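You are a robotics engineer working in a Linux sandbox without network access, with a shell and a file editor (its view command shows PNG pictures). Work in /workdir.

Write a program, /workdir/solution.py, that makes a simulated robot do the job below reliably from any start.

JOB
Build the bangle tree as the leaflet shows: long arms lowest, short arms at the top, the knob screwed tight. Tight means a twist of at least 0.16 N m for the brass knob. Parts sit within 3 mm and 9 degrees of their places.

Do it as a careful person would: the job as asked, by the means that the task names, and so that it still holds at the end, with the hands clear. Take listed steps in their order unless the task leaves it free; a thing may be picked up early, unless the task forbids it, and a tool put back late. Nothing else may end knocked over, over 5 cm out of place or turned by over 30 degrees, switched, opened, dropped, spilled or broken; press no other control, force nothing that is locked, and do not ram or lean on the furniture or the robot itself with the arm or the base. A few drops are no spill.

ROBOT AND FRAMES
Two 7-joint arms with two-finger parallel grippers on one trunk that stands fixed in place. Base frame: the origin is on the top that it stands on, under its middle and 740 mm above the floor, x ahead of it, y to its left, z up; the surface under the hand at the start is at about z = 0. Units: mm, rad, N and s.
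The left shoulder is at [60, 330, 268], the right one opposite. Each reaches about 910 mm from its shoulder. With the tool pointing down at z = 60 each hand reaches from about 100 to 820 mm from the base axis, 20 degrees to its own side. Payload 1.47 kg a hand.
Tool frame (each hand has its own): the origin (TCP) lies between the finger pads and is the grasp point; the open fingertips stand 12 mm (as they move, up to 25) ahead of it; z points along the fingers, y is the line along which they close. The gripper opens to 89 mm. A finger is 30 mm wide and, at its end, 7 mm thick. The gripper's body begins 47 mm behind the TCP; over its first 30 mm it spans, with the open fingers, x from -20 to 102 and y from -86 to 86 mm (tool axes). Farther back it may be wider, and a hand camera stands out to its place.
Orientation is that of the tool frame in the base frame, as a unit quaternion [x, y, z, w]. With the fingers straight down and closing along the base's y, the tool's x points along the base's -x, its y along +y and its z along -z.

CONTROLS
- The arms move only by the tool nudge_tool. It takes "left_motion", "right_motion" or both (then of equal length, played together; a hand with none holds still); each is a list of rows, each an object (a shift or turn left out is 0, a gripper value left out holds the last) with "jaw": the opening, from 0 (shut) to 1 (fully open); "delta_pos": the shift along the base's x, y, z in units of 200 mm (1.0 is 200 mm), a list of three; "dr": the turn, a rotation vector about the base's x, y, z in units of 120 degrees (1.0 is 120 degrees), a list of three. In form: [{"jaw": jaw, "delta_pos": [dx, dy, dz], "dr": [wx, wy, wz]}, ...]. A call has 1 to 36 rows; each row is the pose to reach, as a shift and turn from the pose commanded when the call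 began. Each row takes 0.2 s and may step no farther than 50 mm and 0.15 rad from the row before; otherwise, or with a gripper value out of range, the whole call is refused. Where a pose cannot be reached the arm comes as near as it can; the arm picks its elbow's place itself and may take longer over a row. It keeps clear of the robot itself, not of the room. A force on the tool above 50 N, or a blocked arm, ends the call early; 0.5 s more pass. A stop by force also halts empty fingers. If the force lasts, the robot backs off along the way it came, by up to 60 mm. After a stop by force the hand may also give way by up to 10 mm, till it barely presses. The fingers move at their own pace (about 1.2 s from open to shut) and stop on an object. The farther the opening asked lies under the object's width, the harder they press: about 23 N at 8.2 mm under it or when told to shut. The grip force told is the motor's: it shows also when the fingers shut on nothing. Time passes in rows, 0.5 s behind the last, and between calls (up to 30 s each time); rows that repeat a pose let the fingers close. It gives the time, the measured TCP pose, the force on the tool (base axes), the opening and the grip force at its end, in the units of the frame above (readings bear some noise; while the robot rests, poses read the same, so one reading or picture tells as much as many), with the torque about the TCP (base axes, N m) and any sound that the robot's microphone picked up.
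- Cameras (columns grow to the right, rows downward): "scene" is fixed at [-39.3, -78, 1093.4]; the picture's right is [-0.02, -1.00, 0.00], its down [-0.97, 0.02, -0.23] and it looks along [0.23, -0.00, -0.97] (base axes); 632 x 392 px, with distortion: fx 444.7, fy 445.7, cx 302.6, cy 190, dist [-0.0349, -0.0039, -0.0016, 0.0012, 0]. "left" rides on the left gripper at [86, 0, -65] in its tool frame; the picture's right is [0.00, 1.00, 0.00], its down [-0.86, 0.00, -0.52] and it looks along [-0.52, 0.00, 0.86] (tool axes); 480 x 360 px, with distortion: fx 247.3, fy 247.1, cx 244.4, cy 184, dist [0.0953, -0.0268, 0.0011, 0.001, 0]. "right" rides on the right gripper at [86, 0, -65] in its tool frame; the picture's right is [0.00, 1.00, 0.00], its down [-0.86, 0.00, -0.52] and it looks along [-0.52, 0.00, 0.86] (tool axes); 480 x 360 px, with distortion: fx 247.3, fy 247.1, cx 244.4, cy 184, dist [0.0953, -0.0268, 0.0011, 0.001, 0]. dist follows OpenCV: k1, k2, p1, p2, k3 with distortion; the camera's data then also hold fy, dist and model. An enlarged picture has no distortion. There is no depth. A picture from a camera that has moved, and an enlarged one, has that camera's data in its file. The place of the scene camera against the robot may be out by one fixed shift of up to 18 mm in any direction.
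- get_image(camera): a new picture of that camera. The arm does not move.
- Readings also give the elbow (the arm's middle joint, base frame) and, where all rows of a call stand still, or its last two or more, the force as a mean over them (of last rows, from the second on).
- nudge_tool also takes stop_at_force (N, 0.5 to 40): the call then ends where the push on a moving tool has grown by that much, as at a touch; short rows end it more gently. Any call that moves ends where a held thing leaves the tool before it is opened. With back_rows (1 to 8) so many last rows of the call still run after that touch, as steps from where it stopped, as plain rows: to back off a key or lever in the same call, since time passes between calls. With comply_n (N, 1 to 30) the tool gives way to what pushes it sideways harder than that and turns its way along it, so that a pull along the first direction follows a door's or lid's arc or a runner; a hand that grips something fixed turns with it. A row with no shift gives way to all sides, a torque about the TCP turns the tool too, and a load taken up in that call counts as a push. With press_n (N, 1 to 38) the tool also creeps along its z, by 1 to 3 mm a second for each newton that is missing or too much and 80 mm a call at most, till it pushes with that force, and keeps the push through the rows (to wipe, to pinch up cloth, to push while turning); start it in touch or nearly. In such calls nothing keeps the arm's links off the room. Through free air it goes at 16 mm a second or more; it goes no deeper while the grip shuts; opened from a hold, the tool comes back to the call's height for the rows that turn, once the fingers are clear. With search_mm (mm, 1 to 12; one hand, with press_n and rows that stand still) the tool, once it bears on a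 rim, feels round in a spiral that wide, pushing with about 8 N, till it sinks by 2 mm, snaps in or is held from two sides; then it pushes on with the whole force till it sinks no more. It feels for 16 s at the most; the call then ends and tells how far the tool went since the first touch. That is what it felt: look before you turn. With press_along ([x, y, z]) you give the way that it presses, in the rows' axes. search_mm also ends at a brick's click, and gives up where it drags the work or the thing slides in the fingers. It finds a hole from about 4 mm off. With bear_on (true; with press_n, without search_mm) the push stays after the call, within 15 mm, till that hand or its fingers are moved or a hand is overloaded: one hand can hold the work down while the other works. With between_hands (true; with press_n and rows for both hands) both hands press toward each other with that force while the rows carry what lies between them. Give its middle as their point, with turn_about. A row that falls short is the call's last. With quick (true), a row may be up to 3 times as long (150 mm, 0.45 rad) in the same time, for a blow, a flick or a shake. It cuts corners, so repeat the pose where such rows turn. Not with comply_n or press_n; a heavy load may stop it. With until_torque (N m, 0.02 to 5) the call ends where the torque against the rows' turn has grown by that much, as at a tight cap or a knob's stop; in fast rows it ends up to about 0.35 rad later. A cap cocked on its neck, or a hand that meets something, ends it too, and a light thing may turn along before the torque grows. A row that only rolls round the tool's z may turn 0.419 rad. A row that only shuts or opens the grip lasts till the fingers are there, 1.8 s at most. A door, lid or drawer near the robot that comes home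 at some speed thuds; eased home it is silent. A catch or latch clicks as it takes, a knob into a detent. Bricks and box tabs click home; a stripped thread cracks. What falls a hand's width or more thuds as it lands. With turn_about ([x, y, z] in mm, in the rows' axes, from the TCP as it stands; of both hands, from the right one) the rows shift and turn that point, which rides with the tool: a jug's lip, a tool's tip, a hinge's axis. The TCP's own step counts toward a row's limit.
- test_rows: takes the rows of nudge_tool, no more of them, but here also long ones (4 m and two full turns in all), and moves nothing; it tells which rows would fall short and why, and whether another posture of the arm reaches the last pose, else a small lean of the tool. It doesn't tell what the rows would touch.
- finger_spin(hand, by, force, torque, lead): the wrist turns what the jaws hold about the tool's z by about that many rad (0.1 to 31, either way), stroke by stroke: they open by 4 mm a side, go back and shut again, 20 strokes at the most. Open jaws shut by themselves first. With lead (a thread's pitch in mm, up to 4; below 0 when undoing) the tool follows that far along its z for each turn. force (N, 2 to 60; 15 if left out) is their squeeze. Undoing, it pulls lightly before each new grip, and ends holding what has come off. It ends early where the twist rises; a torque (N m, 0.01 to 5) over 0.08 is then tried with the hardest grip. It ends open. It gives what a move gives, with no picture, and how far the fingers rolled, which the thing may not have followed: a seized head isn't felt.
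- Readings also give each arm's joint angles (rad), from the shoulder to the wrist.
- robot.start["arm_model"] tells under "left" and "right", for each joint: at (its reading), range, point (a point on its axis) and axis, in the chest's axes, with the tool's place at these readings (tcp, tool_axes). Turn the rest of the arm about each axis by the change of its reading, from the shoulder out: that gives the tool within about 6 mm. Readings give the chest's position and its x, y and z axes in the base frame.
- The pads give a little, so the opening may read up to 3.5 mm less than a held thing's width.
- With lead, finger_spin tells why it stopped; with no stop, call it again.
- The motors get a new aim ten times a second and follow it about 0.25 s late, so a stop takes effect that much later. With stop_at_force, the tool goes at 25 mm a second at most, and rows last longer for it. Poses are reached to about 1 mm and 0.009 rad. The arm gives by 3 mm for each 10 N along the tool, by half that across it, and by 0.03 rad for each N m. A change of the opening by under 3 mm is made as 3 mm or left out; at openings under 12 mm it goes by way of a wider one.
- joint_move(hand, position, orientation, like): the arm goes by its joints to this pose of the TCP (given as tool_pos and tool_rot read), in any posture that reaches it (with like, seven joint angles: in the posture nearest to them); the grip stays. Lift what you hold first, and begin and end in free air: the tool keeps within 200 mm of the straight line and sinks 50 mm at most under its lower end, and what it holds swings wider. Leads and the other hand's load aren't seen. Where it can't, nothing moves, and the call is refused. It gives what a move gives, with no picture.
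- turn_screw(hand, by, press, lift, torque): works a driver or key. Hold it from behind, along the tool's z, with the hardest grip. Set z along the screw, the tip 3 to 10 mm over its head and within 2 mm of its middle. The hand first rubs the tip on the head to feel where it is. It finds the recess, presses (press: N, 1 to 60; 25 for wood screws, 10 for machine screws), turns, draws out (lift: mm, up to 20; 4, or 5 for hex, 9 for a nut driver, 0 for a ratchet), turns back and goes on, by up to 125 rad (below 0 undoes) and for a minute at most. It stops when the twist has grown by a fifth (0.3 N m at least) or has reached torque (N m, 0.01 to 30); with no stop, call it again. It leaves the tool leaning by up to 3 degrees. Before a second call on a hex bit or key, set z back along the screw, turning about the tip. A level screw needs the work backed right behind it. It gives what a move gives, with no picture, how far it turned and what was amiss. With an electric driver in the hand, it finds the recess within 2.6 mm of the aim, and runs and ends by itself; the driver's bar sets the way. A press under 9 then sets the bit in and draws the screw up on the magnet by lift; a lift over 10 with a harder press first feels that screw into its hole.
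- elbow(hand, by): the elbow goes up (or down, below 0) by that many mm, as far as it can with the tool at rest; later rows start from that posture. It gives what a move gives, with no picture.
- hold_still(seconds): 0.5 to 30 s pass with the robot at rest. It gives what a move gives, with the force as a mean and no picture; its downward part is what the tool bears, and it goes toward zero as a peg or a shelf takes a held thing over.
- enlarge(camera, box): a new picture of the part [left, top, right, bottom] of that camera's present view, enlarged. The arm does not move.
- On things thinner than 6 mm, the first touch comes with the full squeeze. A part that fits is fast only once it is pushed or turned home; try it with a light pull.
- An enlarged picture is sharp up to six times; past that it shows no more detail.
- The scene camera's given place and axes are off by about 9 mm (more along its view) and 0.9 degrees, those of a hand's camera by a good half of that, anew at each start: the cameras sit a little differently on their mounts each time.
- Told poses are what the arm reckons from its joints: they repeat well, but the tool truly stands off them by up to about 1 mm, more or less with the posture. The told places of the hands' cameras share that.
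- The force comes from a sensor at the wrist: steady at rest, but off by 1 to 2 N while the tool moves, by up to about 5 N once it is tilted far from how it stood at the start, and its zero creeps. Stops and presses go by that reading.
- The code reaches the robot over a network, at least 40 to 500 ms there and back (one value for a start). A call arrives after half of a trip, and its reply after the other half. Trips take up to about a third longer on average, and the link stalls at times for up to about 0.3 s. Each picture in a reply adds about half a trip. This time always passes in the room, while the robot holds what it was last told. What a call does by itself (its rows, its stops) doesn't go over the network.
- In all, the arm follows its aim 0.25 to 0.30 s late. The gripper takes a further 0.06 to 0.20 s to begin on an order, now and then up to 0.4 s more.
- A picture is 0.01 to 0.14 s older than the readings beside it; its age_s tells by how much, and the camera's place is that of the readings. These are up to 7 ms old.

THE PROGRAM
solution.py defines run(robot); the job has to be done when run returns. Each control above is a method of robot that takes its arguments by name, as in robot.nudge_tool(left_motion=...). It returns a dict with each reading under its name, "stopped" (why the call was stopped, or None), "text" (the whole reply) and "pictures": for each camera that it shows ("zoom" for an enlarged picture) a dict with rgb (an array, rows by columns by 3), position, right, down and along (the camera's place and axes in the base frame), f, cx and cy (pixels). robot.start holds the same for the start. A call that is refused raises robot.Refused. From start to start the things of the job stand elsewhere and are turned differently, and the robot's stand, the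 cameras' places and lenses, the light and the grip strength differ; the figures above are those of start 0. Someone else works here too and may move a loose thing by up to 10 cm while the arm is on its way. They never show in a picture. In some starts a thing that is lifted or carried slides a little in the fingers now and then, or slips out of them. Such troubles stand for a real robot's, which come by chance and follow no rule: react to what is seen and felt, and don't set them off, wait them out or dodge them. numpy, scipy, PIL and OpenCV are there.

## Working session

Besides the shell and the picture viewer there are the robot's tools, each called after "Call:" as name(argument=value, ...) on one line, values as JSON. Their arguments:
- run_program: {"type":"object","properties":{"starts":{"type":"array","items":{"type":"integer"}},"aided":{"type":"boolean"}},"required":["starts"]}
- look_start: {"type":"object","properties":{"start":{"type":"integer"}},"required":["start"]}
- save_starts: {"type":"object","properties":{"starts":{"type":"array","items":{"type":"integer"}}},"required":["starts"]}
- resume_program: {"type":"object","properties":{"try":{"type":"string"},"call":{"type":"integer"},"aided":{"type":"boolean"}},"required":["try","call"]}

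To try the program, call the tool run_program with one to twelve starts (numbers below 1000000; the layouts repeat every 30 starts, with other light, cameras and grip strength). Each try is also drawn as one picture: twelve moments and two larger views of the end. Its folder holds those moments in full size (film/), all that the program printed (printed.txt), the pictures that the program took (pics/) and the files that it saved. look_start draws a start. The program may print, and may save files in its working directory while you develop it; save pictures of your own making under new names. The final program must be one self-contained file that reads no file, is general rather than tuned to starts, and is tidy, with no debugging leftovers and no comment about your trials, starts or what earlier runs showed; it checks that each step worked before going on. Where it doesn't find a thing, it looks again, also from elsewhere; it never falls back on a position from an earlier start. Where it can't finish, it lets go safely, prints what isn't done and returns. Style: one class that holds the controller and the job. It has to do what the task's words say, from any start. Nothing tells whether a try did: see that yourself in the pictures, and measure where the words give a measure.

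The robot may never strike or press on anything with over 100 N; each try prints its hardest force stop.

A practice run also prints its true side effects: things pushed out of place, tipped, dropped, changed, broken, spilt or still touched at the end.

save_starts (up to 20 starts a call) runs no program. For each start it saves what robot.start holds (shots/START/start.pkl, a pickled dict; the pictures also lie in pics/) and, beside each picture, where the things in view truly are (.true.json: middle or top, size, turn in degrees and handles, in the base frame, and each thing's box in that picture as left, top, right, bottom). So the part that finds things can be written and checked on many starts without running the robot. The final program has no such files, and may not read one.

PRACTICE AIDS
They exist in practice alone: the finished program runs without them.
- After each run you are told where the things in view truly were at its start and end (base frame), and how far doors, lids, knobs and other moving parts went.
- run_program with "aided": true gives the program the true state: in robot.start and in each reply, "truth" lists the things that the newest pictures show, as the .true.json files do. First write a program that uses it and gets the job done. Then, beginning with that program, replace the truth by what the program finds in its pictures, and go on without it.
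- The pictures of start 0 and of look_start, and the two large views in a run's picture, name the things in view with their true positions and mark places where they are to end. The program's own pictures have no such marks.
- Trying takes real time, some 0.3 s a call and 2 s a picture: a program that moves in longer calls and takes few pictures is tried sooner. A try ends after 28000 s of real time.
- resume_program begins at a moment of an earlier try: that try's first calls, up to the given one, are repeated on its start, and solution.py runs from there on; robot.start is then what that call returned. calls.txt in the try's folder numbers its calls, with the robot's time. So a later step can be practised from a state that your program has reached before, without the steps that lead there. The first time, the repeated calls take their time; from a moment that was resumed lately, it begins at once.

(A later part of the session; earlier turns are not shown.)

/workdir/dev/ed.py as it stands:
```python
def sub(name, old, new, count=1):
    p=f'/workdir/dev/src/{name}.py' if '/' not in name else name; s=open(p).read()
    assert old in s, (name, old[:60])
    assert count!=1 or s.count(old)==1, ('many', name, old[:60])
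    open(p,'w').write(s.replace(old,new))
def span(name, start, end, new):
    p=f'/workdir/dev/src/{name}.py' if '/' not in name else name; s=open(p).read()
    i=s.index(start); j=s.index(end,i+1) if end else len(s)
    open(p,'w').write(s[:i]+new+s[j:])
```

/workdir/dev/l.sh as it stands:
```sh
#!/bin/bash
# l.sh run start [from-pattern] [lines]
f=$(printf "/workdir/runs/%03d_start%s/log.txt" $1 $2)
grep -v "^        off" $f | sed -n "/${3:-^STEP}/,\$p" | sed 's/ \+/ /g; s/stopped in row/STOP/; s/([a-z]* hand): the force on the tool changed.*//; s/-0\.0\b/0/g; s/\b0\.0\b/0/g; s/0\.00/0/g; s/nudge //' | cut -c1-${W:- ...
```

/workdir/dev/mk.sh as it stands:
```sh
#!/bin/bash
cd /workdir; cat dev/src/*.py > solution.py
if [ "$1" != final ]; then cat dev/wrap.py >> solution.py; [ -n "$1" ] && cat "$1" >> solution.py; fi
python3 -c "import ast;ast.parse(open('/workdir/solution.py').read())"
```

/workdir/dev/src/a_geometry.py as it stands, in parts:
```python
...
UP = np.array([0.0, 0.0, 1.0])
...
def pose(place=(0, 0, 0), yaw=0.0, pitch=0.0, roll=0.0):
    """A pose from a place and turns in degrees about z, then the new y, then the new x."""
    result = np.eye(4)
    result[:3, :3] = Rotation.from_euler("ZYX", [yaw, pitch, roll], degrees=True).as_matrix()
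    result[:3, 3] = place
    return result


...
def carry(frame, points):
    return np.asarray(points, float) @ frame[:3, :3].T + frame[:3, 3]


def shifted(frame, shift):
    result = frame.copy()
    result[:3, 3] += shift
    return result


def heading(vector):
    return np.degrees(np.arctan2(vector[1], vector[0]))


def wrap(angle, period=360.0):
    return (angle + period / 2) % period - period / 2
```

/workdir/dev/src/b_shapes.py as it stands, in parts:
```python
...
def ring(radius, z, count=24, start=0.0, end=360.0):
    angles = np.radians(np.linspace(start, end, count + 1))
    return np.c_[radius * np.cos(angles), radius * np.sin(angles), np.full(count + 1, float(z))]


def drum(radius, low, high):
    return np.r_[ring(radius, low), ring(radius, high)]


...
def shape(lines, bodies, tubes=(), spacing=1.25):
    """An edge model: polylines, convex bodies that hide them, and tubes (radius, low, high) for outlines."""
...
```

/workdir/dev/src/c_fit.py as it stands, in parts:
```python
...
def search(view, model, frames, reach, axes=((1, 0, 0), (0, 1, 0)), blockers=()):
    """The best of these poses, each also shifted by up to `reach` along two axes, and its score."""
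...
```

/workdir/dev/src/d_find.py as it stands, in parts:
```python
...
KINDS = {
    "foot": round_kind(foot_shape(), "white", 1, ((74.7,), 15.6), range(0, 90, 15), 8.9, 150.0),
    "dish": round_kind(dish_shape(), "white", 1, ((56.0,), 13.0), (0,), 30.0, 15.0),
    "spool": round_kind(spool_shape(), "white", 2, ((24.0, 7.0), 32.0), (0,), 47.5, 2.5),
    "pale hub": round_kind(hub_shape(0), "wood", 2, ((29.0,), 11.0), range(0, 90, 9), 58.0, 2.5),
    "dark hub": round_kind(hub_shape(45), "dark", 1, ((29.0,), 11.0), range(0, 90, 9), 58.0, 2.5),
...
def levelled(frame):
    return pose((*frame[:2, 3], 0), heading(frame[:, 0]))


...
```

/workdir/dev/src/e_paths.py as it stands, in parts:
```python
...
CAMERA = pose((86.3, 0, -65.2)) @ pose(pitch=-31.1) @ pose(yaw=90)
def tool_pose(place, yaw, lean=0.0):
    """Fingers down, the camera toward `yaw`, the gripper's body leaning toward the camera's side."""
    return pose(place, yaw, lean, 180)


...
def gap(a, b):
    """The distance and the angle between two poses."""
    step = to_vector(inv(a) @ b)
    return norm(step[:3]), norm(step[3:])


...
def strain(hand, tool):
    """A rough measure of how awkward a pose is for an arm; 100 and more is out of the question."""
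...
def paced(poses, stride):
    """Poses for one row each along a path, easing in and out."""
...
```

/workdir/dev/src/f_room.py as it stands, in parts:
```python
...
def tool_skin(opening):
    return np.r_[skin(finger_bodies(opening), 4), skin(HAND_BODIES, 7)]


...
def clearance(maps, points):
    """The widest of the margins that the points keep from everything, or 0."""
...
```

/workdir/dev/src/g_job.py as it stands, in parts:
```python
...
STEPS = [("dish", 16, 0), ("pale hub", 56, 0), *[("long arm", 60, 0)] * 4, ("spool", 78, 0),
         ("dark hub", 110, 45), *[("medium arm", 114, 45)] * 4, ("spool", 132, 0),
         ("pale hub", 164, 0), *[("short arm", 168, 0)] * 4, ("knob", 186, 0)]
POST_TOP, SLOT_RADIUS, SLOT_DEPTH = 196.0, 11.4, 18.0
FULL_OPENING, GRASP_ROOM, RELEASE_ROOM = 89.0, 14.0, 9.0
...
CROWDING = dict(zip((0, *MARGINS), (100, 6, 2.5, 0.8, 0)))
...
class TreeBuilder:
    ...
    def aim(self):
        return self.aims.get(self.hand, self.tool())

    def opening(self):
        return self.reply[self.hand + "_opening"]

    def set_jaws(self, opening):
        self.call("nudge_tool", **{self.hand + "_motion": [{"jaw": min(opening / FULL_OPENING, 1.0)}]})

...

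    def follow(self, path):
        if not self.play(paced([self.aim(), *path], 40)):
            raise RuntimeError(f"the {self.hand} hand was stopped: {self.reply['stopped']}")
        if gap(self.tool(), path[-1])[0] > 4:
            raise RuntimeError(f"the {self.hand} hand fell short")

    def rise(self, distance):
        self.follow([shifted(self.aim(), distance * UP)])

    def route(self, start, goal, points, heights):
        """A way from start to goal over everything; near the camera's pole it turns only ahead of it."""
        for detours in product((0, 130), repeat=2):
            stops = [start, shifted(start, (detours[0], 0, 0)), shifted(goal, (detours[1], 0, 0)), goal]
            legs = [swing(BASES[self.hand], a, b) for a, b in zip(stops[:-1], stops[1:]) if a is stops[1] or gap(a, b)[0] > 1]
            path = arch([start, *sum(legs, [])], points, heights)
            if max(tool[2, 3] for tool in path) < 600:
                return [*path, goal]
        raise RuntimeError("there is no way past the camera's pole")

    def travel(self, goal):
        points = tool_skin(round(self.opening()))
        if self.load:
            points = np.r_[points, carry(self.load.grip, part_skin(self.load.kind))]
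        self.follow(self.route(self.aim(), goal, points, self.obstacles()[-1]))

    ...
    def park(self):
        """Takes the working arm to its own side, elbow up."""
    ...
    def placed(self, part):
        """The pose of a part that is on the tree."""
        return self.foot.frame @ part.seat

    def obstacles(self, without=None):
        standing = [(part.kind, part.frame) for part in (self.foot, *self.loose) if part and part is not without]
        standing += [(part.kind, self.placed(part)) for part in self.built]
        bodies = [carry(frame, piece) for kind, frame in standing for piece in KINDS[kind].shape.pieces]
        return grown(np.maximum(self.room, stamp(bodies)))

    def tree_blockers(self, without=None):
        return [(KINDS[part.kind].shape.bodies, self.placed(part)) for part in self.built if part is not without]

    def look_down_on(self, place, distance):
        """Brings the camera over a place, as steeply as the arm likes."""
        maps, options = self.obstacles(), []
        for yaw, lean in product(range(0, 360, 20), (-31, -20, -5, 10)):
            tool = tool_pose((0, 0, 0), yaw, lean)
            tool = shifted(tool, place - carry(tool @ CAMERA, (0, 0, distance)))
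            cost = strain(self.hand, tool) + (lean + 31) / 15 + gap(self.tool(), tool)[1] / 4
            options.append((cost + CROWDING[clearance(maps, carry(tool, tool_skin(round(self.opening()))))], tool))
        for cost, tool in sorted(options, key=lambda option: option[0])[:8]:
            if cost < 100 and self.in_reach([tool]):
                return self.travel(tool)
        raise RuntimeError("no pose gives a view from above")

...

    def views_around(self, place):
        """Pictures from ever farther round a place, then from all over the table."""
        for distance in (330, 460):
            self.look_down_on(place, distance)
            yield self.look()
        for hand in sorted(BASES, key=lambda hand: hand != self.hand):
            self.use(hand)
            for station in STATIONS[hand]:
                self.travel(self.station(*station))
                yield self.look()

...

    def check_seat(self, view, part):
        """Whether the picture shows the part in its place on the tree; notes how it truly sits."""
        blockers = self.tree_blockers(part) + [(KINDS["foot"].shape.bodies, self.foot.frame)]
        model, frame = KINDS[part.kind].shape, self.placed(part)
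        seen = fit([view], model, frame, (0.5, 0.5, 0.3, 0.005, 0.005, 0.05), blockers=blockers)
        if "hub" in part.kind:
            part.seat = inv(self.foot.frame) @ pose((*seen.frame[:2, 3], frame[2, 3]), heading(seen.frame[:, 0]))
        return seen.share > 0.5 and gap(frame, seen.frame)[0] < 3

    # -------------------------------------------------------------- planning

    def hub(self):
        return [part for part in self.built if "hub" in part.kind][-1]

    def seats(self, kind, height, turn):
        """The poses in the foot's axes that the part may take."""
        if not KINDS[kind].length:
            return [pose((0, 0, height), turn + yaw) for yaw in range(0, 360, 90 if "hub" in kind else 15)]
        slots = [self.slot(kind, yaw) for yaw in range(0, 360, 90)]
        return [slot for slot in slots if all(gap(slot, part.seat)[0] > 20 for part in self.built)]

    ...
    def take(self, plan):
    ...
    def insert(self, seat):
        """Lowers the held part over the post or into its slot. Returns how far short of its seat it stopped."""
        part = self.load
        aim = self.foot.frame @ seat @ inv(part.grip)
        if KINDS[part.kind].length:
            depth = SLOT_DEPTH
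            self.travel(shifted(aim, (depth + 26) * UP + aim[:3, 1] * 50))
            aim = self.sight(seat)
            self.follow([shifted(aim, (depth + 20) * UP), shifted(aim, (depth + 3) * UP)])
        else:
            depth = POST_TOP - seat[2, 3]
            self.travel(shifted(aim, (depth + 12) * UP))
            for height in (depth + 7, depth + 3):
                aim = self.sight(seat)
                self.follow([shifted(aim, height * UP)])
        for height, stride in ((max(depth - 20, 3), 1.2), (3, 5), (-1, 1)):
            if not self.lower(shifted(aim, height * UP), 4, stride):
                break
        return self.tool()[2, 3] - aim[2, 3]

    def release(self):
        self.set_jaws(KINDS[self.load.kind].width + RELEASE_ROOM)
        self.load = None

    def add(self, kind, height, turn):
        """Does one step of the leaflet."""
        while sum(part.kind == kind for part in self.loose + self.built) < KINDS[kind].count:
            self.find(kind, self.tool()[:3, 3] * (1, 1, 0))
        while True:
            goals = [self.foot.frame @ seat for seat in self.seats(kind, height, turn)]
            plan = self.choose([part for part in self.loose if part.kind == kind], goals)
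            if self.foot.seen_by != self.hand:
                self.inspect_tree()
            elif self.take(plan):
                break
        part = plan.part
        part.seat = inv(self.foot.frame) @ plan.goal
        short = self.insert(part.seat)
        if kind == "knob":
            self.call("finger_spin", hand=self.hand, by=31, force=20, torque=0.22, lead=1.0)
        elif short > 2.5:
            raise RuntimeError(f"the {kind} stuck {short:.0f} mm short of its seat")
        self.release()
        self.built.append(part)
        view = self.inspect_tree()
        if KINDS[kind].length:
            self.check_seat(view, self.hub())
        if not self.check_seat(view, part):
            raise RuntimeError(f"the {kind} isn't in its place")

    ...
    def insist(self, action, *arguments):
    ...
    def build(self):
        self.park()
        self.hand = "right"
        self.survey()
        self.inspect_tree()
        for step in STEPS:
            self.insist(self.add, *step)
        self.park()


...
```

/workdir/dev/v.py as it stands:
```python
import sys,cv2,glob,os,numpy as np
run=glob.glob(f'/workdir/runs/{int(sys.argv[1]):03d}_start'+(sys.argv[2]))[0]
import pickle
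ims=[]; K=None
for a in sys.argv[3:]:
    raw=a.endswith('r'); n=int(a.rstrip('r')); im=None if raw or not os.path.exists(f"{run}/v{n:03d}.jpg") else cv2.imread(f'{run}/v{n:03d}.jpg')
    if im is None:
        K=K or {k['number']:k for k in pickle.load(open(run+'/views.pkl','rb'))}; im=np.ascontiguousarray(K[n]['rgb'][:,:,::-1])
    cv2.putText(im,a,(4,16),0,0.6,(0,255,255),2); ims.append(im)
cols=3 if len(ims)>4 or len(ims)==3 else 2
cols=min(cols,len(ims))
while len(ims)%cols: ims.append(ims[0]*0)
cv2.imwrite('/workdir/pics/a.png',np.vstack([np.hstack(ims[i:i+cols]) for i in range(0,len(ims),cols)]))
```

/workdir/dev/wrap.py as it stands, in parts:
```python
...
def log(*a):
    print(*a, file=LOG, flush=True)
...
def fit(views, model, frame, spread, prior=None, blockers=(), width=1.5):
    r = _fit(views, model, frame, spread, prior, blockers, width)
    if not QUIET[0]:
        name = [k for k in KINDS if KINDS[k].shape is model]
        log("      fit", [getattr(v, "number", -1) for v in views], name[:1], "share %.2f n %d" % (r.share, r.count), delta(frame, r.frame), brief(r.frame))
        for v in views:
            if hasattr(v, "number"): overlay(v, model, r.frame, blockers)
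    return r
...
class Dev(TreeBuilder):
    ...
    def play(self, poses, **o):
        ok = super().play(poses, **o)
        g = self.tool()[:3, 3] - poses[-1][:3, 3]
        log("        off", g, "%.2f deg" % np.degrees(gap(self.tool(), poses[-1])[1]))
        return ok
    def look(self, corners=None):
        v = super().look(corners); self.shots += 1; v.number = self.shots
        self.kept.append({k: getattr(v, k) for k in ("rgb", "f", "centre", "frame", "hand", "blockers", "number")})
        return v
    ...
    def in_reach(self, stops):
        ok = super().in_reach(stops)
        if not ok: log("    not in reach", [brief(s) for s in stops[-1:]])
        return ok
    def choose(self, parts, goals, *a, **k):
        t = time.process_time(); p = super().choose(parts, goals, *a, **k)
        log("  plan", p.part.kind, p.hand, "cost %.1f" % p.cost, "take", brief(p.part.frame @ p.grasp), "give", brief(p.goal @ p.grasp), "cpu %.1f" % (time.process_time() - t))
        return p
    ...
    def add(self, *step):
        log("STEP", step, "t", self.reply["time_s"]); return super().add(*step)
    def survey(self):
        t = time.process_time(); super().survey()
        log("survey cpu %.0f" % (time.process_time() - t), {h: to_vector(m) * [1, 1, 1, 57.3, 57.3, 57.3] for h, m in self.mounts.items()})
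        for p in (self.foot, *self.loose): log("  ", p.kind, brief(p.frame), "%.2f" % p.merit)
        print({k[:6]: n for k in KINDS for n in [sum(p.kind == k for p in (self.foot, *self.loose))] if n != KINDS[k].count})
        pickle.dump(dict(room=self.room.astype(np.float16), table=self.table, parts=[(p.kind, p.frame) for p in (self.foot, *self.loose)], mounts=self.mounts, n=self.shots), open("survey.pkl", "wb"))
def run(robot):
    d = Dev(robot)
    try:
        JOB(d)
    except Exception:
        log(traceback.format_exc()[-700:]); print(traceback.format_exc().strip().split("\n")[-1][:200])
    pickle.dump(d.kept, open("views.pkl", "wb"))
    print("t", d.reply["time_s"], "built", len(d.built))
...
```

Call:
run_program(starts=[0])

```text
start 0: the program ran to its end; ended at 557 s after 316 calls; force stops 0; side effects: none; picture: runs/019_start0/film.png
truly, at the start (base frame, mm): marble foot middle [303.0, -72.0, 98.0], turned 58.0 degrees; pin dish middle [429.0, -261.0, 20.0], turned 165.0 degrees; pale hub middle [118.0, -210.0, 11.0], turned 179.0 degrees; long arm middle [454.0, -16.0, 14.0], turned -113.0 degrees; long arm middle [391.0, 71.0, 14.0], turned 3.0 degrees; long arm middle [469.0, 154.0, 14.0], turned 4.0 degrees; long arm middle [541.0, 238.0, 14.0], turned 171.0 degrees; spool middle [551.0, -411.0, 16.0], turned -8.0 degrees; dark hub middle [248.0, -384.0, 11.0], turned 7.0 degrees; medium arm middle [426.0, 267.0, 14.0], turned -115.0 degrees; medium arm middle [331.0, 296.0, 14.0], turned -159.0 degrees; medium arm middle [122.0, -5.0, 14.0], turned -1.0 degrees; medium arm middle [121.0, 60.0, 14.0], turned 18.0 degrees; spool middle [219.0, -268.0, 16.0], turned -12.0 degrees; pale hub middle [301.0, -228.0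, 11.0], turned 79.0 degrees; short arm middle [226.0, 81.0, 14.0], turned -29.0 degrees
truly, at the end (base frame, mm): marble foot middle [303.0, -72.0, 98.0], turned 58.0 degrees; pin dish middle [303.0, -72.0, 36.0], turned 162.0 degrees; pale hub middle [118.0, -210.0, 11.0], turned 179.0 degrees; long arm middle [249.0, -39.0, 72.0], turned 149.0 degrees; long arm middle [336.0, -18.0, 73.0], turned 59.0 degrees; long arm middle [351.0, -101.0, 53.0], turned -32.0 degrees; long arm middle [270.0, -126.0, 72.0], turned -121.0 degrees; spool middle [551.0, -411.0, 16.0], turned -8.0 degrees; dark hub middle [248.0, -384.0, 11.0], turned 7.0 degrees; medium arm middle [426.0, 267.0, 14.0], turned -115.0 degrees; medium arm middle [331.0, 296.0, 14.0], turned -159.0 degrees; medium arm middle [122.0, -5.0, 14.0], turned -1.0 degrees; medium arm middle [121.0, 60.0, 14.0], turned 18.0 degrees; spool middle [214.0, -274.0, 16.0], turned 7.0 degrees; pale hub middle [303.0, -72.0, 67.0], turned 59.0 degrees; short arm middle [226.0, 81.0, 14.0], turned -29.0 degrees
{}
Setback: the spool stuck 12 mm short of its seat
Setback: the spool stuck 13 mm short of its seat
Setback: the spool stuck 13 mm short of its seat
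Setback: the spool stuck 12 mm short of its seat
Setback: the spool stuck 13 mm short of its seat
RuntimeError: too many setbacks
t 557.3 built 6
```

```bash
cd /workdir; dev/l.sh 19 0 "^STEP" 900 | grep -E "STEP|REC|plan|Error|finge|not in"
```

```text
STEP ('dish', 16, 0) t 122.6
 plan dish right cost 2.1 take [432.3 -247.1 43.0|75.0 40.0 180.0] give [307.5 -58.6 59.0|72.6 40.0 180.0] cpu 1.1
STEP ('pale hub', 56, 0) t 167.6
 plan pale hub right cost 1.4 take [312.8 -230.3 28.2|-10.9 40.0 180.0] give [314.0 -80.2 84.2|-32.5 40.0 180.0] cpu 1.0
STEP ('long arm', 60, 0) t 211.8
 plan long arm right cost 1.1 take [404.5 71.2 27.2|3.2 0 180.0] give [343.4 -7.2 87.2|57.6 0 180.0] cpu 1.4
STEP ('long arm', 60, 0) t 245.7
 plan long arm right cost 2.4 take [447.9 -31.6 31.7|66.9 -30.0 180.0] give [235.5 -30.4 91.7|-32.3 -30.0 180.0] cpu 0.9
STEP ('long arm', 60, 0) t 279.3
 plan long arm right cost 2.4 take [493.4 155.5 27.2|3.9 0 180.0] give [375.6 -119.1 87.2|-32.3 0 180.0] cpu 0.4
STEP ('long arm', 60, 0) t 312.9
 not in reach ['[259.5 -139.7 91.7|57.6 -30.0 180.0]']
 plan long arm left cost 4.9 take [500.9 245.8 30.4|-9.4 -15.0 180.0] give [246.6 -160.1 90.4|57.6 -15.0 180.0] cpu 0.2
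 not in reach ['[259.9 -139.6 91.7|57.5 -30.0 180.0]']
 plan long arm left cost 3.3 take [500.9 245.8 30.4|-9.4 -15.0 180.0] give [246.9 -160.0 90.4|57.5 -15.0 180.0] cpu 0.2
STEP ('spool', 78, 0) t 368.6
 plan spool left cost 8.5 take [229.1 -264.1 29.0|30.0 32.0 180.0] give [313.8 -70.3 107.0|12.9 32.0 180.0] cpu 2.0
RECOVER RuntimeError: the spool stuck 12 mm short of its seat
STEP ('spool', 78, 0) t 408.7
 plan spool left cost 8.5 take [229.7 -262.4 29.4|30.0 32.0 180.0] give [313.8 -70.3 107.0|12.9 32.0 180.0] cpu 1.0
RECOVER RuntimeError: the spool stuck 13 mm short of its seat
STEP ('spool', 78, 0) t 445.9
 plan spool left cost 8.5 take [229.3 -263.0 29.5|30.0 32.0 180.0] give [313.8 -70.3 107.0|12.9 32.0 180.0] cpu 1.5
RECOVER RuntimeError: the spool stuck 13 mm short of its seat
STEP ('spool', 78, 0) t 482.7
 plan spool left cost 8.5 take [229.4 -263.9 29.4|30.0 32.0 180.0] give [313.8 -70.3 107.0|12.9 32.0 180.0] cpu 1.6
RECOVER RuntimeError: the spool stuck 12 mm short of its seat
STEP ('spool', 78, 0) t 520.6
 plan spool left cost 7.7 take [226.6 -265.6 29.5|30.0 32.0 180.0] give [313.8 -70.3 107.0|12.9 32.0 180.0] cpu 1.2
RECOVER RuntimeError: the spool stuck 13 mm short of its seat
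 raise RuntimeError("too many setbacks")
RuntimeError: too many setbacks
```

```bash
cd /workdir; dev/l.sh 19 0 "t 279.3" 22; ls -l --time-style=full-iso runs/019_start0/ | awk '{print $7,$9}' | sed -n '2,8p'; ls runs/019_start0/film | head -3
```

```text
STEP ('long arm', 60, 0) t 279.3
 plan long arm right cost 2.4 take [493.4 155.5 27.2|3.9 0 180.0] give [375.6 -119.1 87.2|-32.3 0 180.0] cpu 0.4
 t281.8 r 1 [265.7 -59.2 259.1|-20.5 -31.1 -179.6] F [-0.1 -0.2 0.1] o 22.0 j3 2.6 j7 2.1 e 537 
 t285.0 r 12 [493.7 155.1 82.1|4.0 0.2 -179.8] F [0.2 0. 0. ] o 22.0 j3 2.5 j7 0.5 e 422 
 fit [34] ['long arm'] share 0.96 n 286 (0.18 0.26 0.04|0.03 -0.02 0.08) [468.1 153.1 0|3.9 0 0]
 t288.2 r 3 [493.4 154.5 62.0|3.9 0.1 -179.7] F [-0.1 -0.2 -0.1] o 22.0 j3 2.5 j7 0.5 e 416 
 t290.4 r 7 [492.2 155.2 26.6|3.9 0.2 179.8] F [-0.1 0.1 0.1] o 22.0 j3 2.5 j7 0.5 e 400 
 t291.7 r 1 [493.6 155.0 27.4|3.8 0.2 179.7] F [-0.1 -0.2 0.1] o 8.0 j3 2.5 j7 0.5 e 399 
 t296.1 r 18 [349.2 -161.0 131.3|-32.3 0.2 179.8] F [ 0.1 -0.1 -0.5] o 8.0 j3 2.2 j7 1.5 e 543 
 fit [35] ['long arm'] share 0.84 n 91 (-0.02 -0.61 -0|-0.08 -0.07 -0.05) [328.0 -148.3 104.2|-32.2 -0.2 0]
 fit [35] ['pale hub'] share 0.97 n 193 (0.04 1.08 0.12|-0.02 0.06 -0.18) [300.9 -71.7 56.1|57.5 0.1 0]
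 t299.3 r 4 [376.0 -118.1 108.9|-32.6 0.3 179.8] F [ 0.3 -0.2 0.1] o 8.0 j3 2.0 j7 1.4 e 560 
 t303.3 r 16 [376.2 -118.5 90.2|-32.5 0.3 179.8] F [-0.6 -0.4 -0.4] o 8.0 j3 2.0 j7 1.3 e 561 
 t304.3 r 1 [376.1 -118.6 90.1|-32.6 0.3 179.8] F [ 0. -0.3 -0.2] o 8.0 j3 2.0 j7 1.3 e 561 
 t305.8 r 4 [376.2 -118.6 86.9|-32.6 0.6 179.8] F [-0.2 -0.6 1.6] o 8.0 j3 2.0 j7 1.3 e 561 
 t307.0 r 1 [376.2 -118.5 86.7|-32.6 0.2 179.4] F [-0.1 0.1 0.2] o 17.2 j3 2.0 j7 1.3 e 562 
 t310.1 r 10 [264.8 -59.2 259.8|-20.0 -31.2 179.9] F [ 0. 0.2 -0.2] o 17.2 j3 2.7 j7 2.0 e 545 
 fit [36, 37] ['foot'] share 0.88 n 181 (-0.01 -0.11 -0.07|-0.09 0.02 -0.33) [302.0 -73.2 -0.1|57.9 0 -0.1]
 fit [36] ['pale hub'] share 0.93 n 156 (0.01 -0.22 -0.22|0.03 -0.02 0.32) [302.1 -72.5 55.8|57.6 0 0]
 fit [36] ['long arm'] share 0.84 n 192 (0.01 0.65 0.01|0.07 0.02 0.49) [355.2 -105.8 60.0|-32.2 0 0.1]
STEP ('long arm', 60, 0) t 312.9
 t315.7 r 6 [265.2 -59.0 400.2|-19.9 -31.0 179.7] F [-0.1 0.1 0. ] o 17.2 j3 2.8 j7 1.8 e 544 
00:00:00.000000000 calls.txt
15:48:54.533651208 film
00:00:00.000000000 film.png
15:48:34.132313029 log.txt
15:48:06.784656052 pics
15:48:34.153652123 printed.txt
15:37:55.427245827 solution.py
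00_0s.png
01_24s.png
02_50s.png
```

View /workdir/runs/019_start0/film.png

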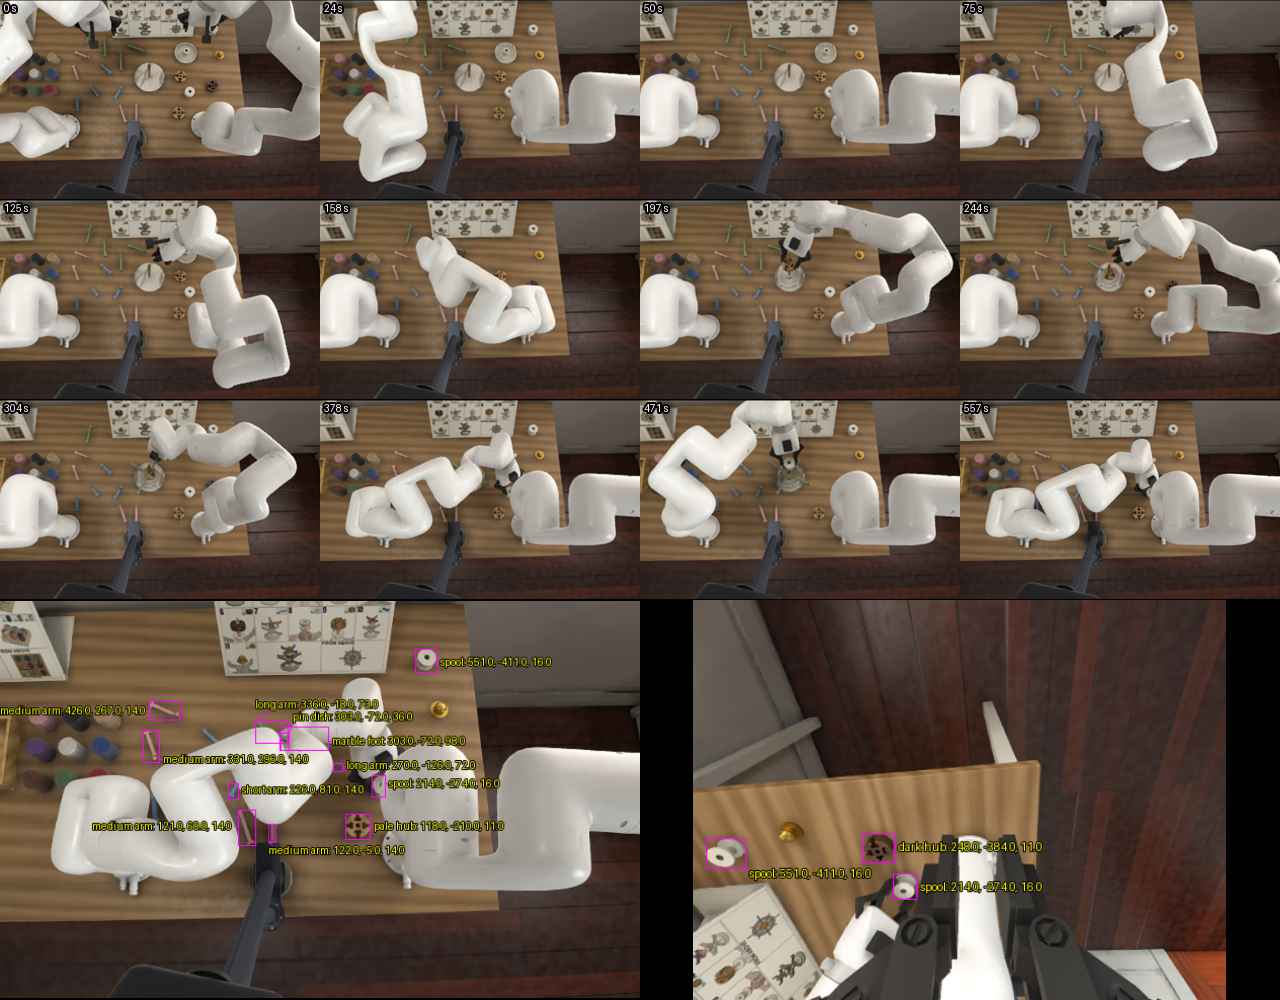

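```bash
cd /workdir; W=150 dev/l.sh 19 0 "t 312.9" 42 | tail -38; python3 dev/v.py 19 0 36r 38r 42r 44r 45r 46r
```

```text
 plan long arm left cost 4.9 take [500.9 245.8 30.4|-9.4 -15.0 180.0] give [246.6 -160.1 90.4|57.6 -15.0 180.0] cpu 0.2
 t328.5 l 30 [263.6 -73.1 260.6|-0.1 -31.0 179.7] F [-0.2 0.4 -0.3] o 14.5 j3 1.2 j7 0.6 e 405 
 fit [38, 39] ['foot'] share 0.96 n 204 (-0.21 0.32 -0.08|-0.02 0.04 -0.16) [302.6 -73.2 -0.1|57.7 0 0]
 not in reach ['[259.9 -139.6 91.7|57.5 -30.0 180.0]']
 plan long arm left cost 3.3 take [500.9 245.8 30.4|-9.4 -15.0 180.0] give [246.9 -160.0 90.4|57.5 -15.0 180.0] cpu 0.2
 t335.2 l 1 [263.2 -73.6 260.8|0 -30.9 179.7] F [-0.2 0.1 0. ] o 22.5 j3 1.2 j7 0.6 e 405 
 t339.0 l 14 [500.9 245.0 85.5|-9.2 -15.0 180.0] F [-0.2 0.3 -0.1] o 22.5 j3 1.8 j7 -0.5 e 541 
 fit [40] ['long arm'] share 0.97 n 198 (0.21 -0.07 -0.12|-0.01 0 0.08) [540.4 237.2 -0.1|170.7 0 0]
 t342.0 l 3 [500.8 244.0 66.1|-9.3 -14.9 179.9] F [-0.3 0.1 -0.2] o 22.5 j3 2.0 j7 -0.6 e 535 
 t344.4 l 8 [500.5 243.5 30.7|-9.3 -14.9 179.9] F [-0.1 -0.1 0. ] o 22.5 j3 2.2 j7 -0.8 e 520 
 t345.9 l 1 [500.4 243.7 30.7|-9.3 -14.9 179.9] F [-0.2 0. -0.2] o 8.0 j3 2.2 j7 -0.8 e 520 
 t351.0 l 19 [288.8 -186.2 135.1|57.6 -14.7 179.8] F [-0.2 -0.1 -0.1] o 8.0 j3 1.9 j7 1.8 e 422 
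 fit [41] ['long arm'] share 0.92 n 135 (-0.03 0.65 0.01|-0 -0.01 0.02) [311.8 -153.1 104.1|-122.4 -0.2 0]
 fit [41] ['pale hub'] share 0.82 n 200 (0.46 -0.67 -0.07|0.01 0.01 0.13) [303.5 -72.5 55.9|57.6 0 0]
 t354.2 l 4 [248.2 -159.1 112.0|57.6 -14.8 179.9] F [-0.4 0. -0.1] o 8.0 j3 1.9 j7 1.8 e 444 
 t358.1 l 16 [248.0 -159.4 93.5|57.6 -14.8 179.9] F [-0.2 -0.1 0. ] o 8.0 j3 2.0 j7 1.8 e 437 
 t359.1 l 1 [248.0 -159.4 93.6|57.6 -14.8 179.9] F [-0.1 -0.2 0.2] o 8.0 j3 2.0 j7 1.8 e 437 
 t360.8 l 4 [248.0 -159.8 90.7|57.5 -15.0 179.8] F [-0.5 -0.5 1.2] o 8.0 j3 2.0 j7 1.8 e 436 
 t362.3 l 1 [247.9 -159.6 89.6|57.5 -15.0 179.8] F [-0.5 0. -0.1] o 17.2 j3 2.0 j7 1.8 e 435 
 t365.8 l 12 [262.2 -72.8 260.1|0.1 -30.9 179.8] F [ 0.3 0.1 -0.3] o 17.2 j3 1.2 j7 1.1 e 516 
 fit [42, 43] ['foot'] share 0.95 n 199 (0.31 0.05 -0.09|-0.01 0.01 0.23) [302.7 -72.9 -0.1|57.9 0 0]
 fit [42] ['pale hub'] share 0.93 n 111 (0.09 -0.04 -0.18|-0 0.01 -0) [302.8 -72.2 55.8|57.7 0 0]
 fit [42] ['long arm'] share 0.84 n 192 (-0.80 0.27 -0.10|-0.03 -0.02 0.17) [269.8 -124.9 59.9|-122.1 0 0]
STEP ('spool', 78, 0) t 368.6
 plan spool left cost 8.5 take [229.1 -264.1 29.0|30.0 32.0 180.0] give [313.8 -70.3 107.0|12.9 32.0 180.0] cpu 2.0
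 t373.1 l 1 [262.3 -72.7 259.9|0.2 -30.7 179.8] F [ 0.1 -0.2 -0.3] o 62.0 j3 1.2 j7 1.1 e 516 
 t376.4 l 12 [228.2 -264.3 84.6|30.0 32.1 -180.0] F [-0.4 -0.1 0.1] o 62.0 j3 2.4 j7 1.0 e 445 
 fit [44] ['spool'] share 0.90 n 304 (0.08 0.18 0.40|0 0.10 -0) [219.7 -268.2 0.4|0 0.1 0]
 t379.4 l 3 [229.2 -262.0 63.8|30.0 31.9 -180.0] F [-0.1 -0.4 0.1] o 62.0 j3 2.4 j7 1.0 e 439 
 t381.6 l 7 [228.7 -262.9 28.8|29.9 31.9 180.0] F [-0.2 0. 0.1] o 62.0 j3 2.5 j7 0.9 e 422 
 t383.5 l 1 [228.7 -262.9 29.1|29.9 31.9 180.0] F [-0.1 -0.1 0.2] o 47.5 j3 2.5 j7 0.9 e 422 
 t386.5 l 11 [311.2 -70.5 237.0|13.0 31.9 179.8] F [-0.5 -0.3 -0.4] o 47.5 j3 2.1 j7 0.7 e 532 
 fit [45] ['spool'] share 0.61 n 128 (0.43 -0.36 0.28|-0.39 0.59 -0) [301.6 -73.4 208.3|-16.9 0.4 -0.4]
 fit [45] ['foot'] share 0.90 n 198 (0.56 -0.48 0.05|0.02 -0.01 -0.11) [303.4 -72.7 0.1|57.8 0 0]
 t389.2 l 1 [312.6 -70.6 231.4|12.8 31.4 179.8] F [-0.5 -0.1 -0.2] o 47.5 j3 2.2 j7 0.7 e 533 
 fit [46] ['spool'] share 0.62 n 131 (0.06 0.02 -0|-0.05 -0.05 0) [303.0 -73.6 203.1|-16.9 -0.1 -0.3]
 fit [46] ['foot'] share 0.92 n 189 (0.43 -0.51 0.74|0.02 -0.01 -0.02) [303.3 -72.8 0.7|57.9 0 0]
 t391.8 l 1 [312.7 -69.6 228.2|13.2 31.1 -179.6] F [-0.4 -0.1 -0.2] o 47.5 j3 2.2 j7 0.7 e 532 
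```

View /workdir/pics/a.png

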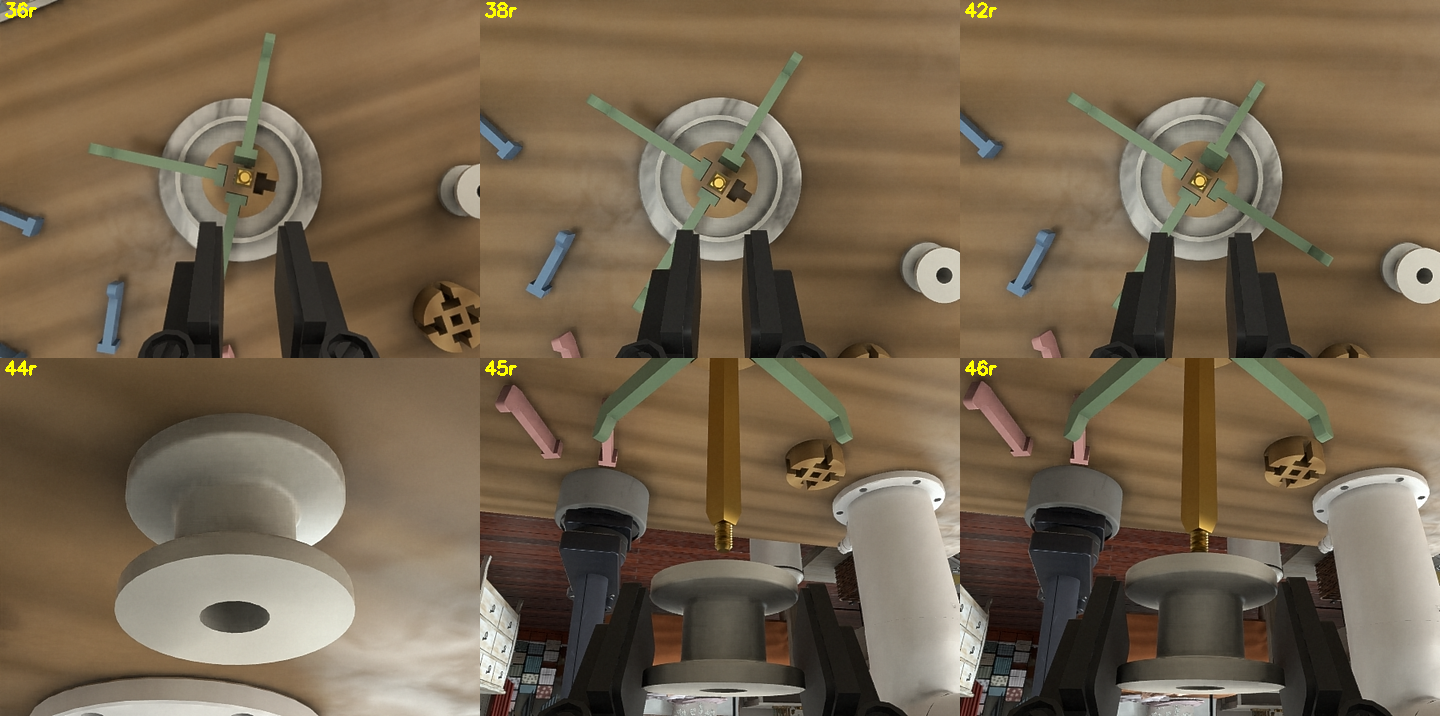

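```bash
cd /workdir; python3 - <<'EOF'
import sys; sys.path.insert(0,'/workdir/dev')
from ed import *
span('g_job','    def follow(','    def rise(','''    def follow(self, *legs):
        """Takes the tool along paths through free air, slowing down between them."""
        poses = [self.aim()]
        for leg in legs:
            poses += paced([poses[-1], *leg], 40)
        if not self.play(poses[1:]):
            raise RuntimeError(f"the {self.hand} hand was stopped: {self.reply['stopped']}")
        if gap(self.tool(), poses[-1])[0] > 4:
            raise RuntimeError(f"the {self.hand} hand fell short")

''')
sub('g_job','return [*path, goal]','return path[:1], path[1:], [goal]')
sub('g_job','self.follow(self.route(','self.follow(*self.route(')
sub('g_job','self.follow([shifted(aim, (depth + 20) * UP), shifted(aim, (depth + 3) * UP)])','self.follow([shifted(aim, (depth + 20) * UP)], [shifted(aim, (depth + 3) * UP)])')
span('g_job','    def look_down_on(','    def views_around(','''    def look_down_on(self, place, distance, slant=0.0, across=None):
        """Points the camera at a place, at about that slant and best across the given direction."""
        maps, options = self.obstacles(), []
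        for yaw, lean in product(range(0, 360, 20), (-31, -18, -5, 8)):
            tool = tool_pose((0, 0, 0), yaw, lean)
            tool = shifted(tool, place - carry(tool @ CAMERA, (0, 0, distance)))
            cost = strain(self.hand, tool) + abs(lean + 31 - slant) / 12 + gap(self.tool(), tool)[1] / 3
            cost += 0 if across is None else 4 * (tool[:3, 1] @ np.cross(across, UP)) ** 4
            options.append((cost + CROWDING[clearance(maps, carry(tool, tool_skin(round(self.opening()))))], tool))
        for cost, tool in sorted(options, key=lambda option: option[0])[:8]:
            if cost < 100 and self.in_reach([tool]):
                return self.travel(tool)
        raise RuntimeError("no pose gives a view from above")

    def measure_foot(self):
        """Measures the foot from above, and the turn of its bare post."""
        foot, model = self.foot, KINDS["foot"].shape
        self.look_down_on(carry(foot.frame, (0, 0, 130)), 230)
        view = self.look(carry(foot.frame, drum(95, 0, 20)))
        frame, _ = search(view, model, [foot.frame], 12)
        close = self.look(carry(frame, drum(8, 170, POST_TOP)))
        frame, _ = search(close, model, [frame @ pose(yaw=turn) for turn in range(-45, 45, 5)], 2)
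        seen = fit([view, close], model, frame, (5, 5, 0.1, 0.001, 0.001, 0.1))
        if seen.share < 0.5:
            raise RuntimeError("the foot isn't where it was")
        foot.frame = levelled(seen.frame)

    def inspect_tree(self):
        """Looks at the tree from aside, and notes where the foot stands. Returns the picture."""
        foot, model, newest = self.foot, KINDS["foot"].shape, self.placed(self.built[-1])
        across = newest[:3, 0] if KINDS[self.built[-1].kind].length else None
        self.look_down_on(carry(foot.frame, (0, 0, 60 + newest[2, 3] / 2)), 230, 39, across)
        view = self.look(carry(foot.frame, np.r_[drum(80, 0, 16), drum(115, 60, 90), ring(75, POST_TOP)]))
        frame, _ = search(view, model, [foot.frame], 6, blockers=self.tree_blockers())
        seen = fit([view], model, frame, (3, 3, 0.7, 0.001, 0.001, 0.002), blockers=self.tree_blockers())
        if seen.share < 0.5:
            raise RuntimeError("the foot isn't where it was")
        foot.frame = levelled(seen.frame)
        view.frame = foot.frame @ inv(seen.frame) @ view.frame
        return view

''')
span('g_job','    def check_seat(','    # -------------------------------------------------------------- planning','''    def check_seat(self, view, part):
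        """Whether the picture shows the part in its place on the tree; notes how a hub is turned."""
        blockers = self.tree_blockers(part) + [(KINDS["foot"].shape.bodies, self.foot.frame)]
        about, frame = KINDS[part.kind], self.placed(part)
        guesses = [frame]
        if about.length:
            rim = (29 - SLOT_RADIUS - about.length / 2, 0, 0)
            guesses = [frame @ pose(rim, pitch=droop) @ inv(pose(rim)) for droop in range(0, 13)]
        guess, _ = search(view, about.shape, guesses, 1, blockers=blockers)
        seen = fit([view], about.shape, guess, (1, 1, 1, 0.01, 0.02, 0.05), blockers=blockers)
        if "hub" in part.kind:
            part.seat = inv(self.foot.frame) @ pose((*seen.frame[:2, 3], frame[2, 3]), heading(seen.frame[:, 0]))
        inner_end = (-about.length / 2, 0, 0)
        return seen.share > 0.5 and norm(carry(frame, inner_end) - carry(seen.frame, inner_end)) < 2.5

''')
span('g_job','''        while True:
            goals =''','        part = plan.part\n        part.seat','''        while True:
            goals = [self.foot.frame @ seat for seat in self.seats(kind, height, turn)]
            plan = self.choose([part for part in self.loose if part.kind == kind], goals)
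            if self.take(plan):
                break
''')
sub('g_job','''        self.survey()
        self.inspect_tree()''','''        self.survey()
        self.measure_foot()''')
sub('g_job','''+ RELEASE_ROOM)
        self.load = None
''','''+ RELEASE_ROOM)
        self.load = None
        self.rise(30)
''')
W='/workdir/dev/wrap.py'
span(W,'def run(robot):',None,'''class Proxy:
    def __init__(self, robot): self.r = robot; self.n = 0; self.wall = {}; self.start = robot.start; self.Refused = robot.Refused
    def __getattr__(self, name):
        def f(**k):
            t = time.time(); self.n += 1
            try: return getattr(self.r, name)(**k)
            finally:
                w = self.wall.setdefault(name, [0, 0.0]); w[0] += 1; w[1] = round(w[1] + time.time() - t, 1)
        return f
def save_state(d):
    os.makedirs("states", exist_ok=True)
    S = {k: v for k, v in vars(d).items() if k not in ("robot", "kept", "insist")}
    S["room"] = d.room.astype(np.float16); S["reply"] = {k: v for k, v in d.reply.items() if k != "pictures"}
    pickle.dump(S, open("states/%d.pkl" % d.robot.n, "wb"))
RESUME = None
def run(robot):
    robot = Proxy(robot)
    if RESUME:
        d = Dev.__new__(Dev); vars(d).update(pickle.load(open("/workdir/runs/%s/states/%d.pkl" % RESUME, "rb")))
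        d.robot = robot; d.room = d.room.astype(np.float32); robot.n = RESUME[1]
    else:
        d = Dev(robot)
    t = time.time()
    try:
        JOB(d)
    except Exception:
        log(traceback.format_exc()[-700:]); print(traceback.format_exc().strip().split("\\n")[-1][:200])
    pickle.dump(d.kept, open("views.pkl", "wb"))
    log("wall", round(time.time() - t), "cpu", round(time.process_time()), robot.wall)
    print("t", d.reply["time_s"], "built", len(d.built))
def JOB(d):
    if not RESUME: return d.build()
    for step in STEPS[len(d.built):]: d.insist(d.add, *step)
    d.park()
''')
sub(W,'''log("STEP", step, "t", self.reply["time_s"]);''','''save_state(self); log("STEP", step, "t", self.reply["time_s"], "call", self.robot.n);''')
EOF
cat > dev/job_probe.py <<'EOF'
def release(self):
    part = self.load; m = KINDS[part.kind].shape
    def see(tag):
        T = self.foot.frame @ part.seat
        v = self.look(carry(T, m.corners * 1.3)); log("SEE", tag, "F", self.reply[self.hand + "_contact_force"], self.reply[self.hand + "_moment"]); fit([v], m, self.tool() @ part.grip if tag == "held" else T, (.5, 1, .5, .01, .05, .02))
    if KINDS[part.kind].length: see("held")
    self.set_jaws(KINDS[self.load.kind].width + RELEASE_ROOM)
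    if KINDS[part.kind].length: see("open")
    self.load = None
    self.rise(30)
Dev.release = release
EOF
dev/mk.sh dev/job_probe.py
```

```text
(no output)
```

Call:
run_program(starts=[0,2])

```text
start 0: the program ran to its end; ended at 414 s after 231 calls; force stops 0; side effects: none; picture: runs/020_start0/film.png
truly, at the start (base frame, mm): marble foot middle [303.0, -72.0, 98.0], turned 58.0 degrees; pin dish middle [429.0, -261.0, 20.0], turned 165.0 degrees; pale hub middle [118.0, -210.0, 11.0], turned 179.0 degrees; long arm middle [454.0, -16.0, 14.0], turned -113.0 degrees; long arm middle [391.0, 71.0, 14.0], turned 3.0 degrees; long arm middle [469.0, 154.0, 14.0], turned 4.0 degrees; long arm middle [541.0, 238.0, 14.0], turned 171.0 degrees; spool middle [551.0, -411.0, 16.0], turned -8.0 degrees; dark hub middle [248.0, -384.0, 11.0], turned 7.0 degrees; medium arm middle [426.0, 267.0, 14.0], turned -115.0 degrees; medium arm middle [331.0, 296.0, 14.0], turned -159.0 degrees; medium arm middle [122.0, -5.0, 14.0], turned -1.0 degrees; medium arm middle [121.0, 60.0, 14.0], turned 18.0 degrees; spool middle [219.0, -268.0, 16.0], turned -12.0 degrees; pale hub middle [301.0, -228.0, 11.0], turned 79.0 degrees; short arm middle [226.0, 81.0, 14.0], turned -29.0 degrees
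truly, at the end (base frame, mm): marble foot middle [303.0, -72.0, 98.0], turned 58.0 degrees; pin dish middle [303.0, -72.0, 36.0], turned 162.0 degrees; pale hub middle [118.0, -210.0, 11.0], turned 179.0 degrees; long arm middle [269.0, -126.0, 72.0], turned -122.0 degrees; long arm middle [356.0, -107.0, 72.0], turned -32.0 degrees; long arm middle [347.0, -4.0, 31.0], turned 57.0 degrees; long arm middle [249.0, -40.0, 72.0], turned 148.0 degrees; spool middle [551.0, -411.0, 16.0], turned -8.0 degrees; dark hub middle [248.0, -384.0, 11.0], turned 7.0 degrees; medium arm middle [426.0, 267.0, 14.0], turned -115.0 degrees; medium arm middle [331.0, 296.0, 14.0], turned -159.0 degrees; medium arm middle [122.0, -5.0, 14.0], turned -1.0 degrees; medium arm middle [121.0, 60.0, 14.0], turned 18.0 degrees; spool middle [219.0, -268.0, 16.0], turned -12.0 degrees; pale hub middle [303.0, -73.0, 67.0], turned 58.0 degrees; short arm middle [226.0, 81.0, 14.0], turned -29.0 degrees
{}
Setback: the long arm stuck 12 mm short of its seat
Setback: the long arm isn't in its place
IndexError: list index out of range
t 414.1 built 6

start 2: the program ran to its end; ended at 119 s after 49 calls; force stops 0; side effects: none; picture: runs/020_start2/film.png
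truly, at the start (base frame, mm): marble foot middle [280.0, -95.0, 98.0], turned -90.0 degrees; pin dish middle [371.0, -268.0, 20.0], turned -109.0 degrees; pale hub middle [150.0, -133.0, 11.0], turned 165.0 degrees; long arm middle [355.0, 59.0, 14.0], turned 5.0 degrees; long arm middle [337.0, 99.0, 14.0], turned -5.0 degrees; long arm middle [322.0, 200.0, 14.0], turned -10.0 degrees; long arm middle [463.0, 224.0, 14.0], turned 152.0 degrees; spool middle [412.0, -76.0, 16.0], turned 65.0 degrees; dark hub middle [481.0, -458.0, 11.0], turned -97.0 degrees; medium arm middle [472.0, 150.0, 14.0], turned -2.0 degrees; medium arm middle [304.0, 305.0, 14.0], turned 43.0 degrees; medium arm middle [364.0, 15.0, 14.0], turned 3.0 degrees; medium arm middle [141.0, 89.0, 14.0], turned -10.0 degrees; spool middle [199.0, -229.0, 16.0], turned 62.0 degrees; pale hub middle [317.0, -487.0, 11.0], turned 26.0 degrees; short arm middle [143.0, 153.0, 14.0], turned -14.0 degrees
truly, at the end (base frame, mm): marble foot middle [280.0, -95.0, 98.0], turned -90.0 degrees; pin dish middle [371.0, -268.0, 20.0], turned -109.0 degrees; pale hub middle [150.0, -133.0, 11.0], turned 165.0 degrees; long arm middle [355.0, 59.0, 14.0], turned 5.0 degrees; long arm middle [337.0, 99.0, 14.0], turned -5.0 degrees; long arm middle [322.0, 200.0, 14.0], turned -10.0 degrees; long arm middle [463.0, 224.0, 14.0], turned 152.0 degrees; spool middle [412.0, -76.0, 16.0], turned 65.0 degrees; dark hub middle [481.0, -458.0, 11.0], turned -97.0 degrees; medium arm middle [472.0, 150.0, 14.0], turned -2.0 degrees; medium arm middle [304.0, 305.0, 14.0], turned 43.0 degrees; medium arm middle [364.0, 15.0, 14.0], turned 3.0 degrees; medium arm middle [141.0, 89.0, 14.0], turned -10.0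 degrees; spool middle [199.0, -229.0, 16.0], turned 62.0 degrees; pale hub middle [317.0, -487.0, 11.0], turned 26.0 degrees; short arm middle [143.0, 153.0, 14.0], turned -14.0 degrees
{}
RuntimeError: the right hand fell short
t 119.3 built 0
```

```bash
cd /workdir; for s in 0 2; do dev/l.sh 20 $s "^STEP" 900 | grep -E "REC|plan|Error|finge|wall"; done
```

```text
 plan dish right cost 2.1 take [432.1 -247.2 43.0|75.0 40.0 180.0] give [307.5 -59.0 59.0|72.6 40.0 180.0] cpu 1.1
 plan pale hub right cost 1.4 take [312.6 -223.6 28.2|19.1 40.0 180.0] give [315.6 -73.6 84.2|-2.4 40.0 180.0] cpu 0.7
 plan long arm right cost 1.1 take [399.6 70.9 29.9|3.2 12.0 180.0] give [362.7 -111.8 89.9|-32.3 12.0 180.0] cpu 1.1
 plan long arm right cost 2.4 take [493.1 155.3 27.2|3.9 0 180.0] give [348.6 0.4 87.2|57.7 0 180.0] cpu 0.5
RECOVER RuntimeError: the long arm stuck 12 mm short of its seat
 plan long arm right cost 2.4 take [492.4 154.8 27.4|3.9 0 180.0] give [348.6 0.4 87.2|57.7 0 180.0] cpu 0.7
RECOVER RuntimeError: the long arm isn't in its place
 plan long arm left cost 3.2 take [524.7 241.8 31.7|-9.5 -30.0 180.0] give [233.7 -30.9 91.7|-32.1 -30.0 180.0] cpu 0.4
 plan long arm left cost 2.6 take [448.9 -29.4 27.2|-112.9 0 -180.0] give [261.8 -137.8 87.2|-122.1 0 -180.0] cpu 0.2
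 plan = self.choose([part for part in self.loose if part.kind == kind], goals)
 raise RuntimeError(f"no way found to take the {parts[0].kind} to its place")
IndexError: list index out of range
wall 510 cpu 77 {'nudge_tool': [112, 289.8], 'joint_move': [4, 10.5], 'hold_still': [47, 56.5], 'enlarge': [47, 48.2], 'test_rows': [21, 29.6]}
```

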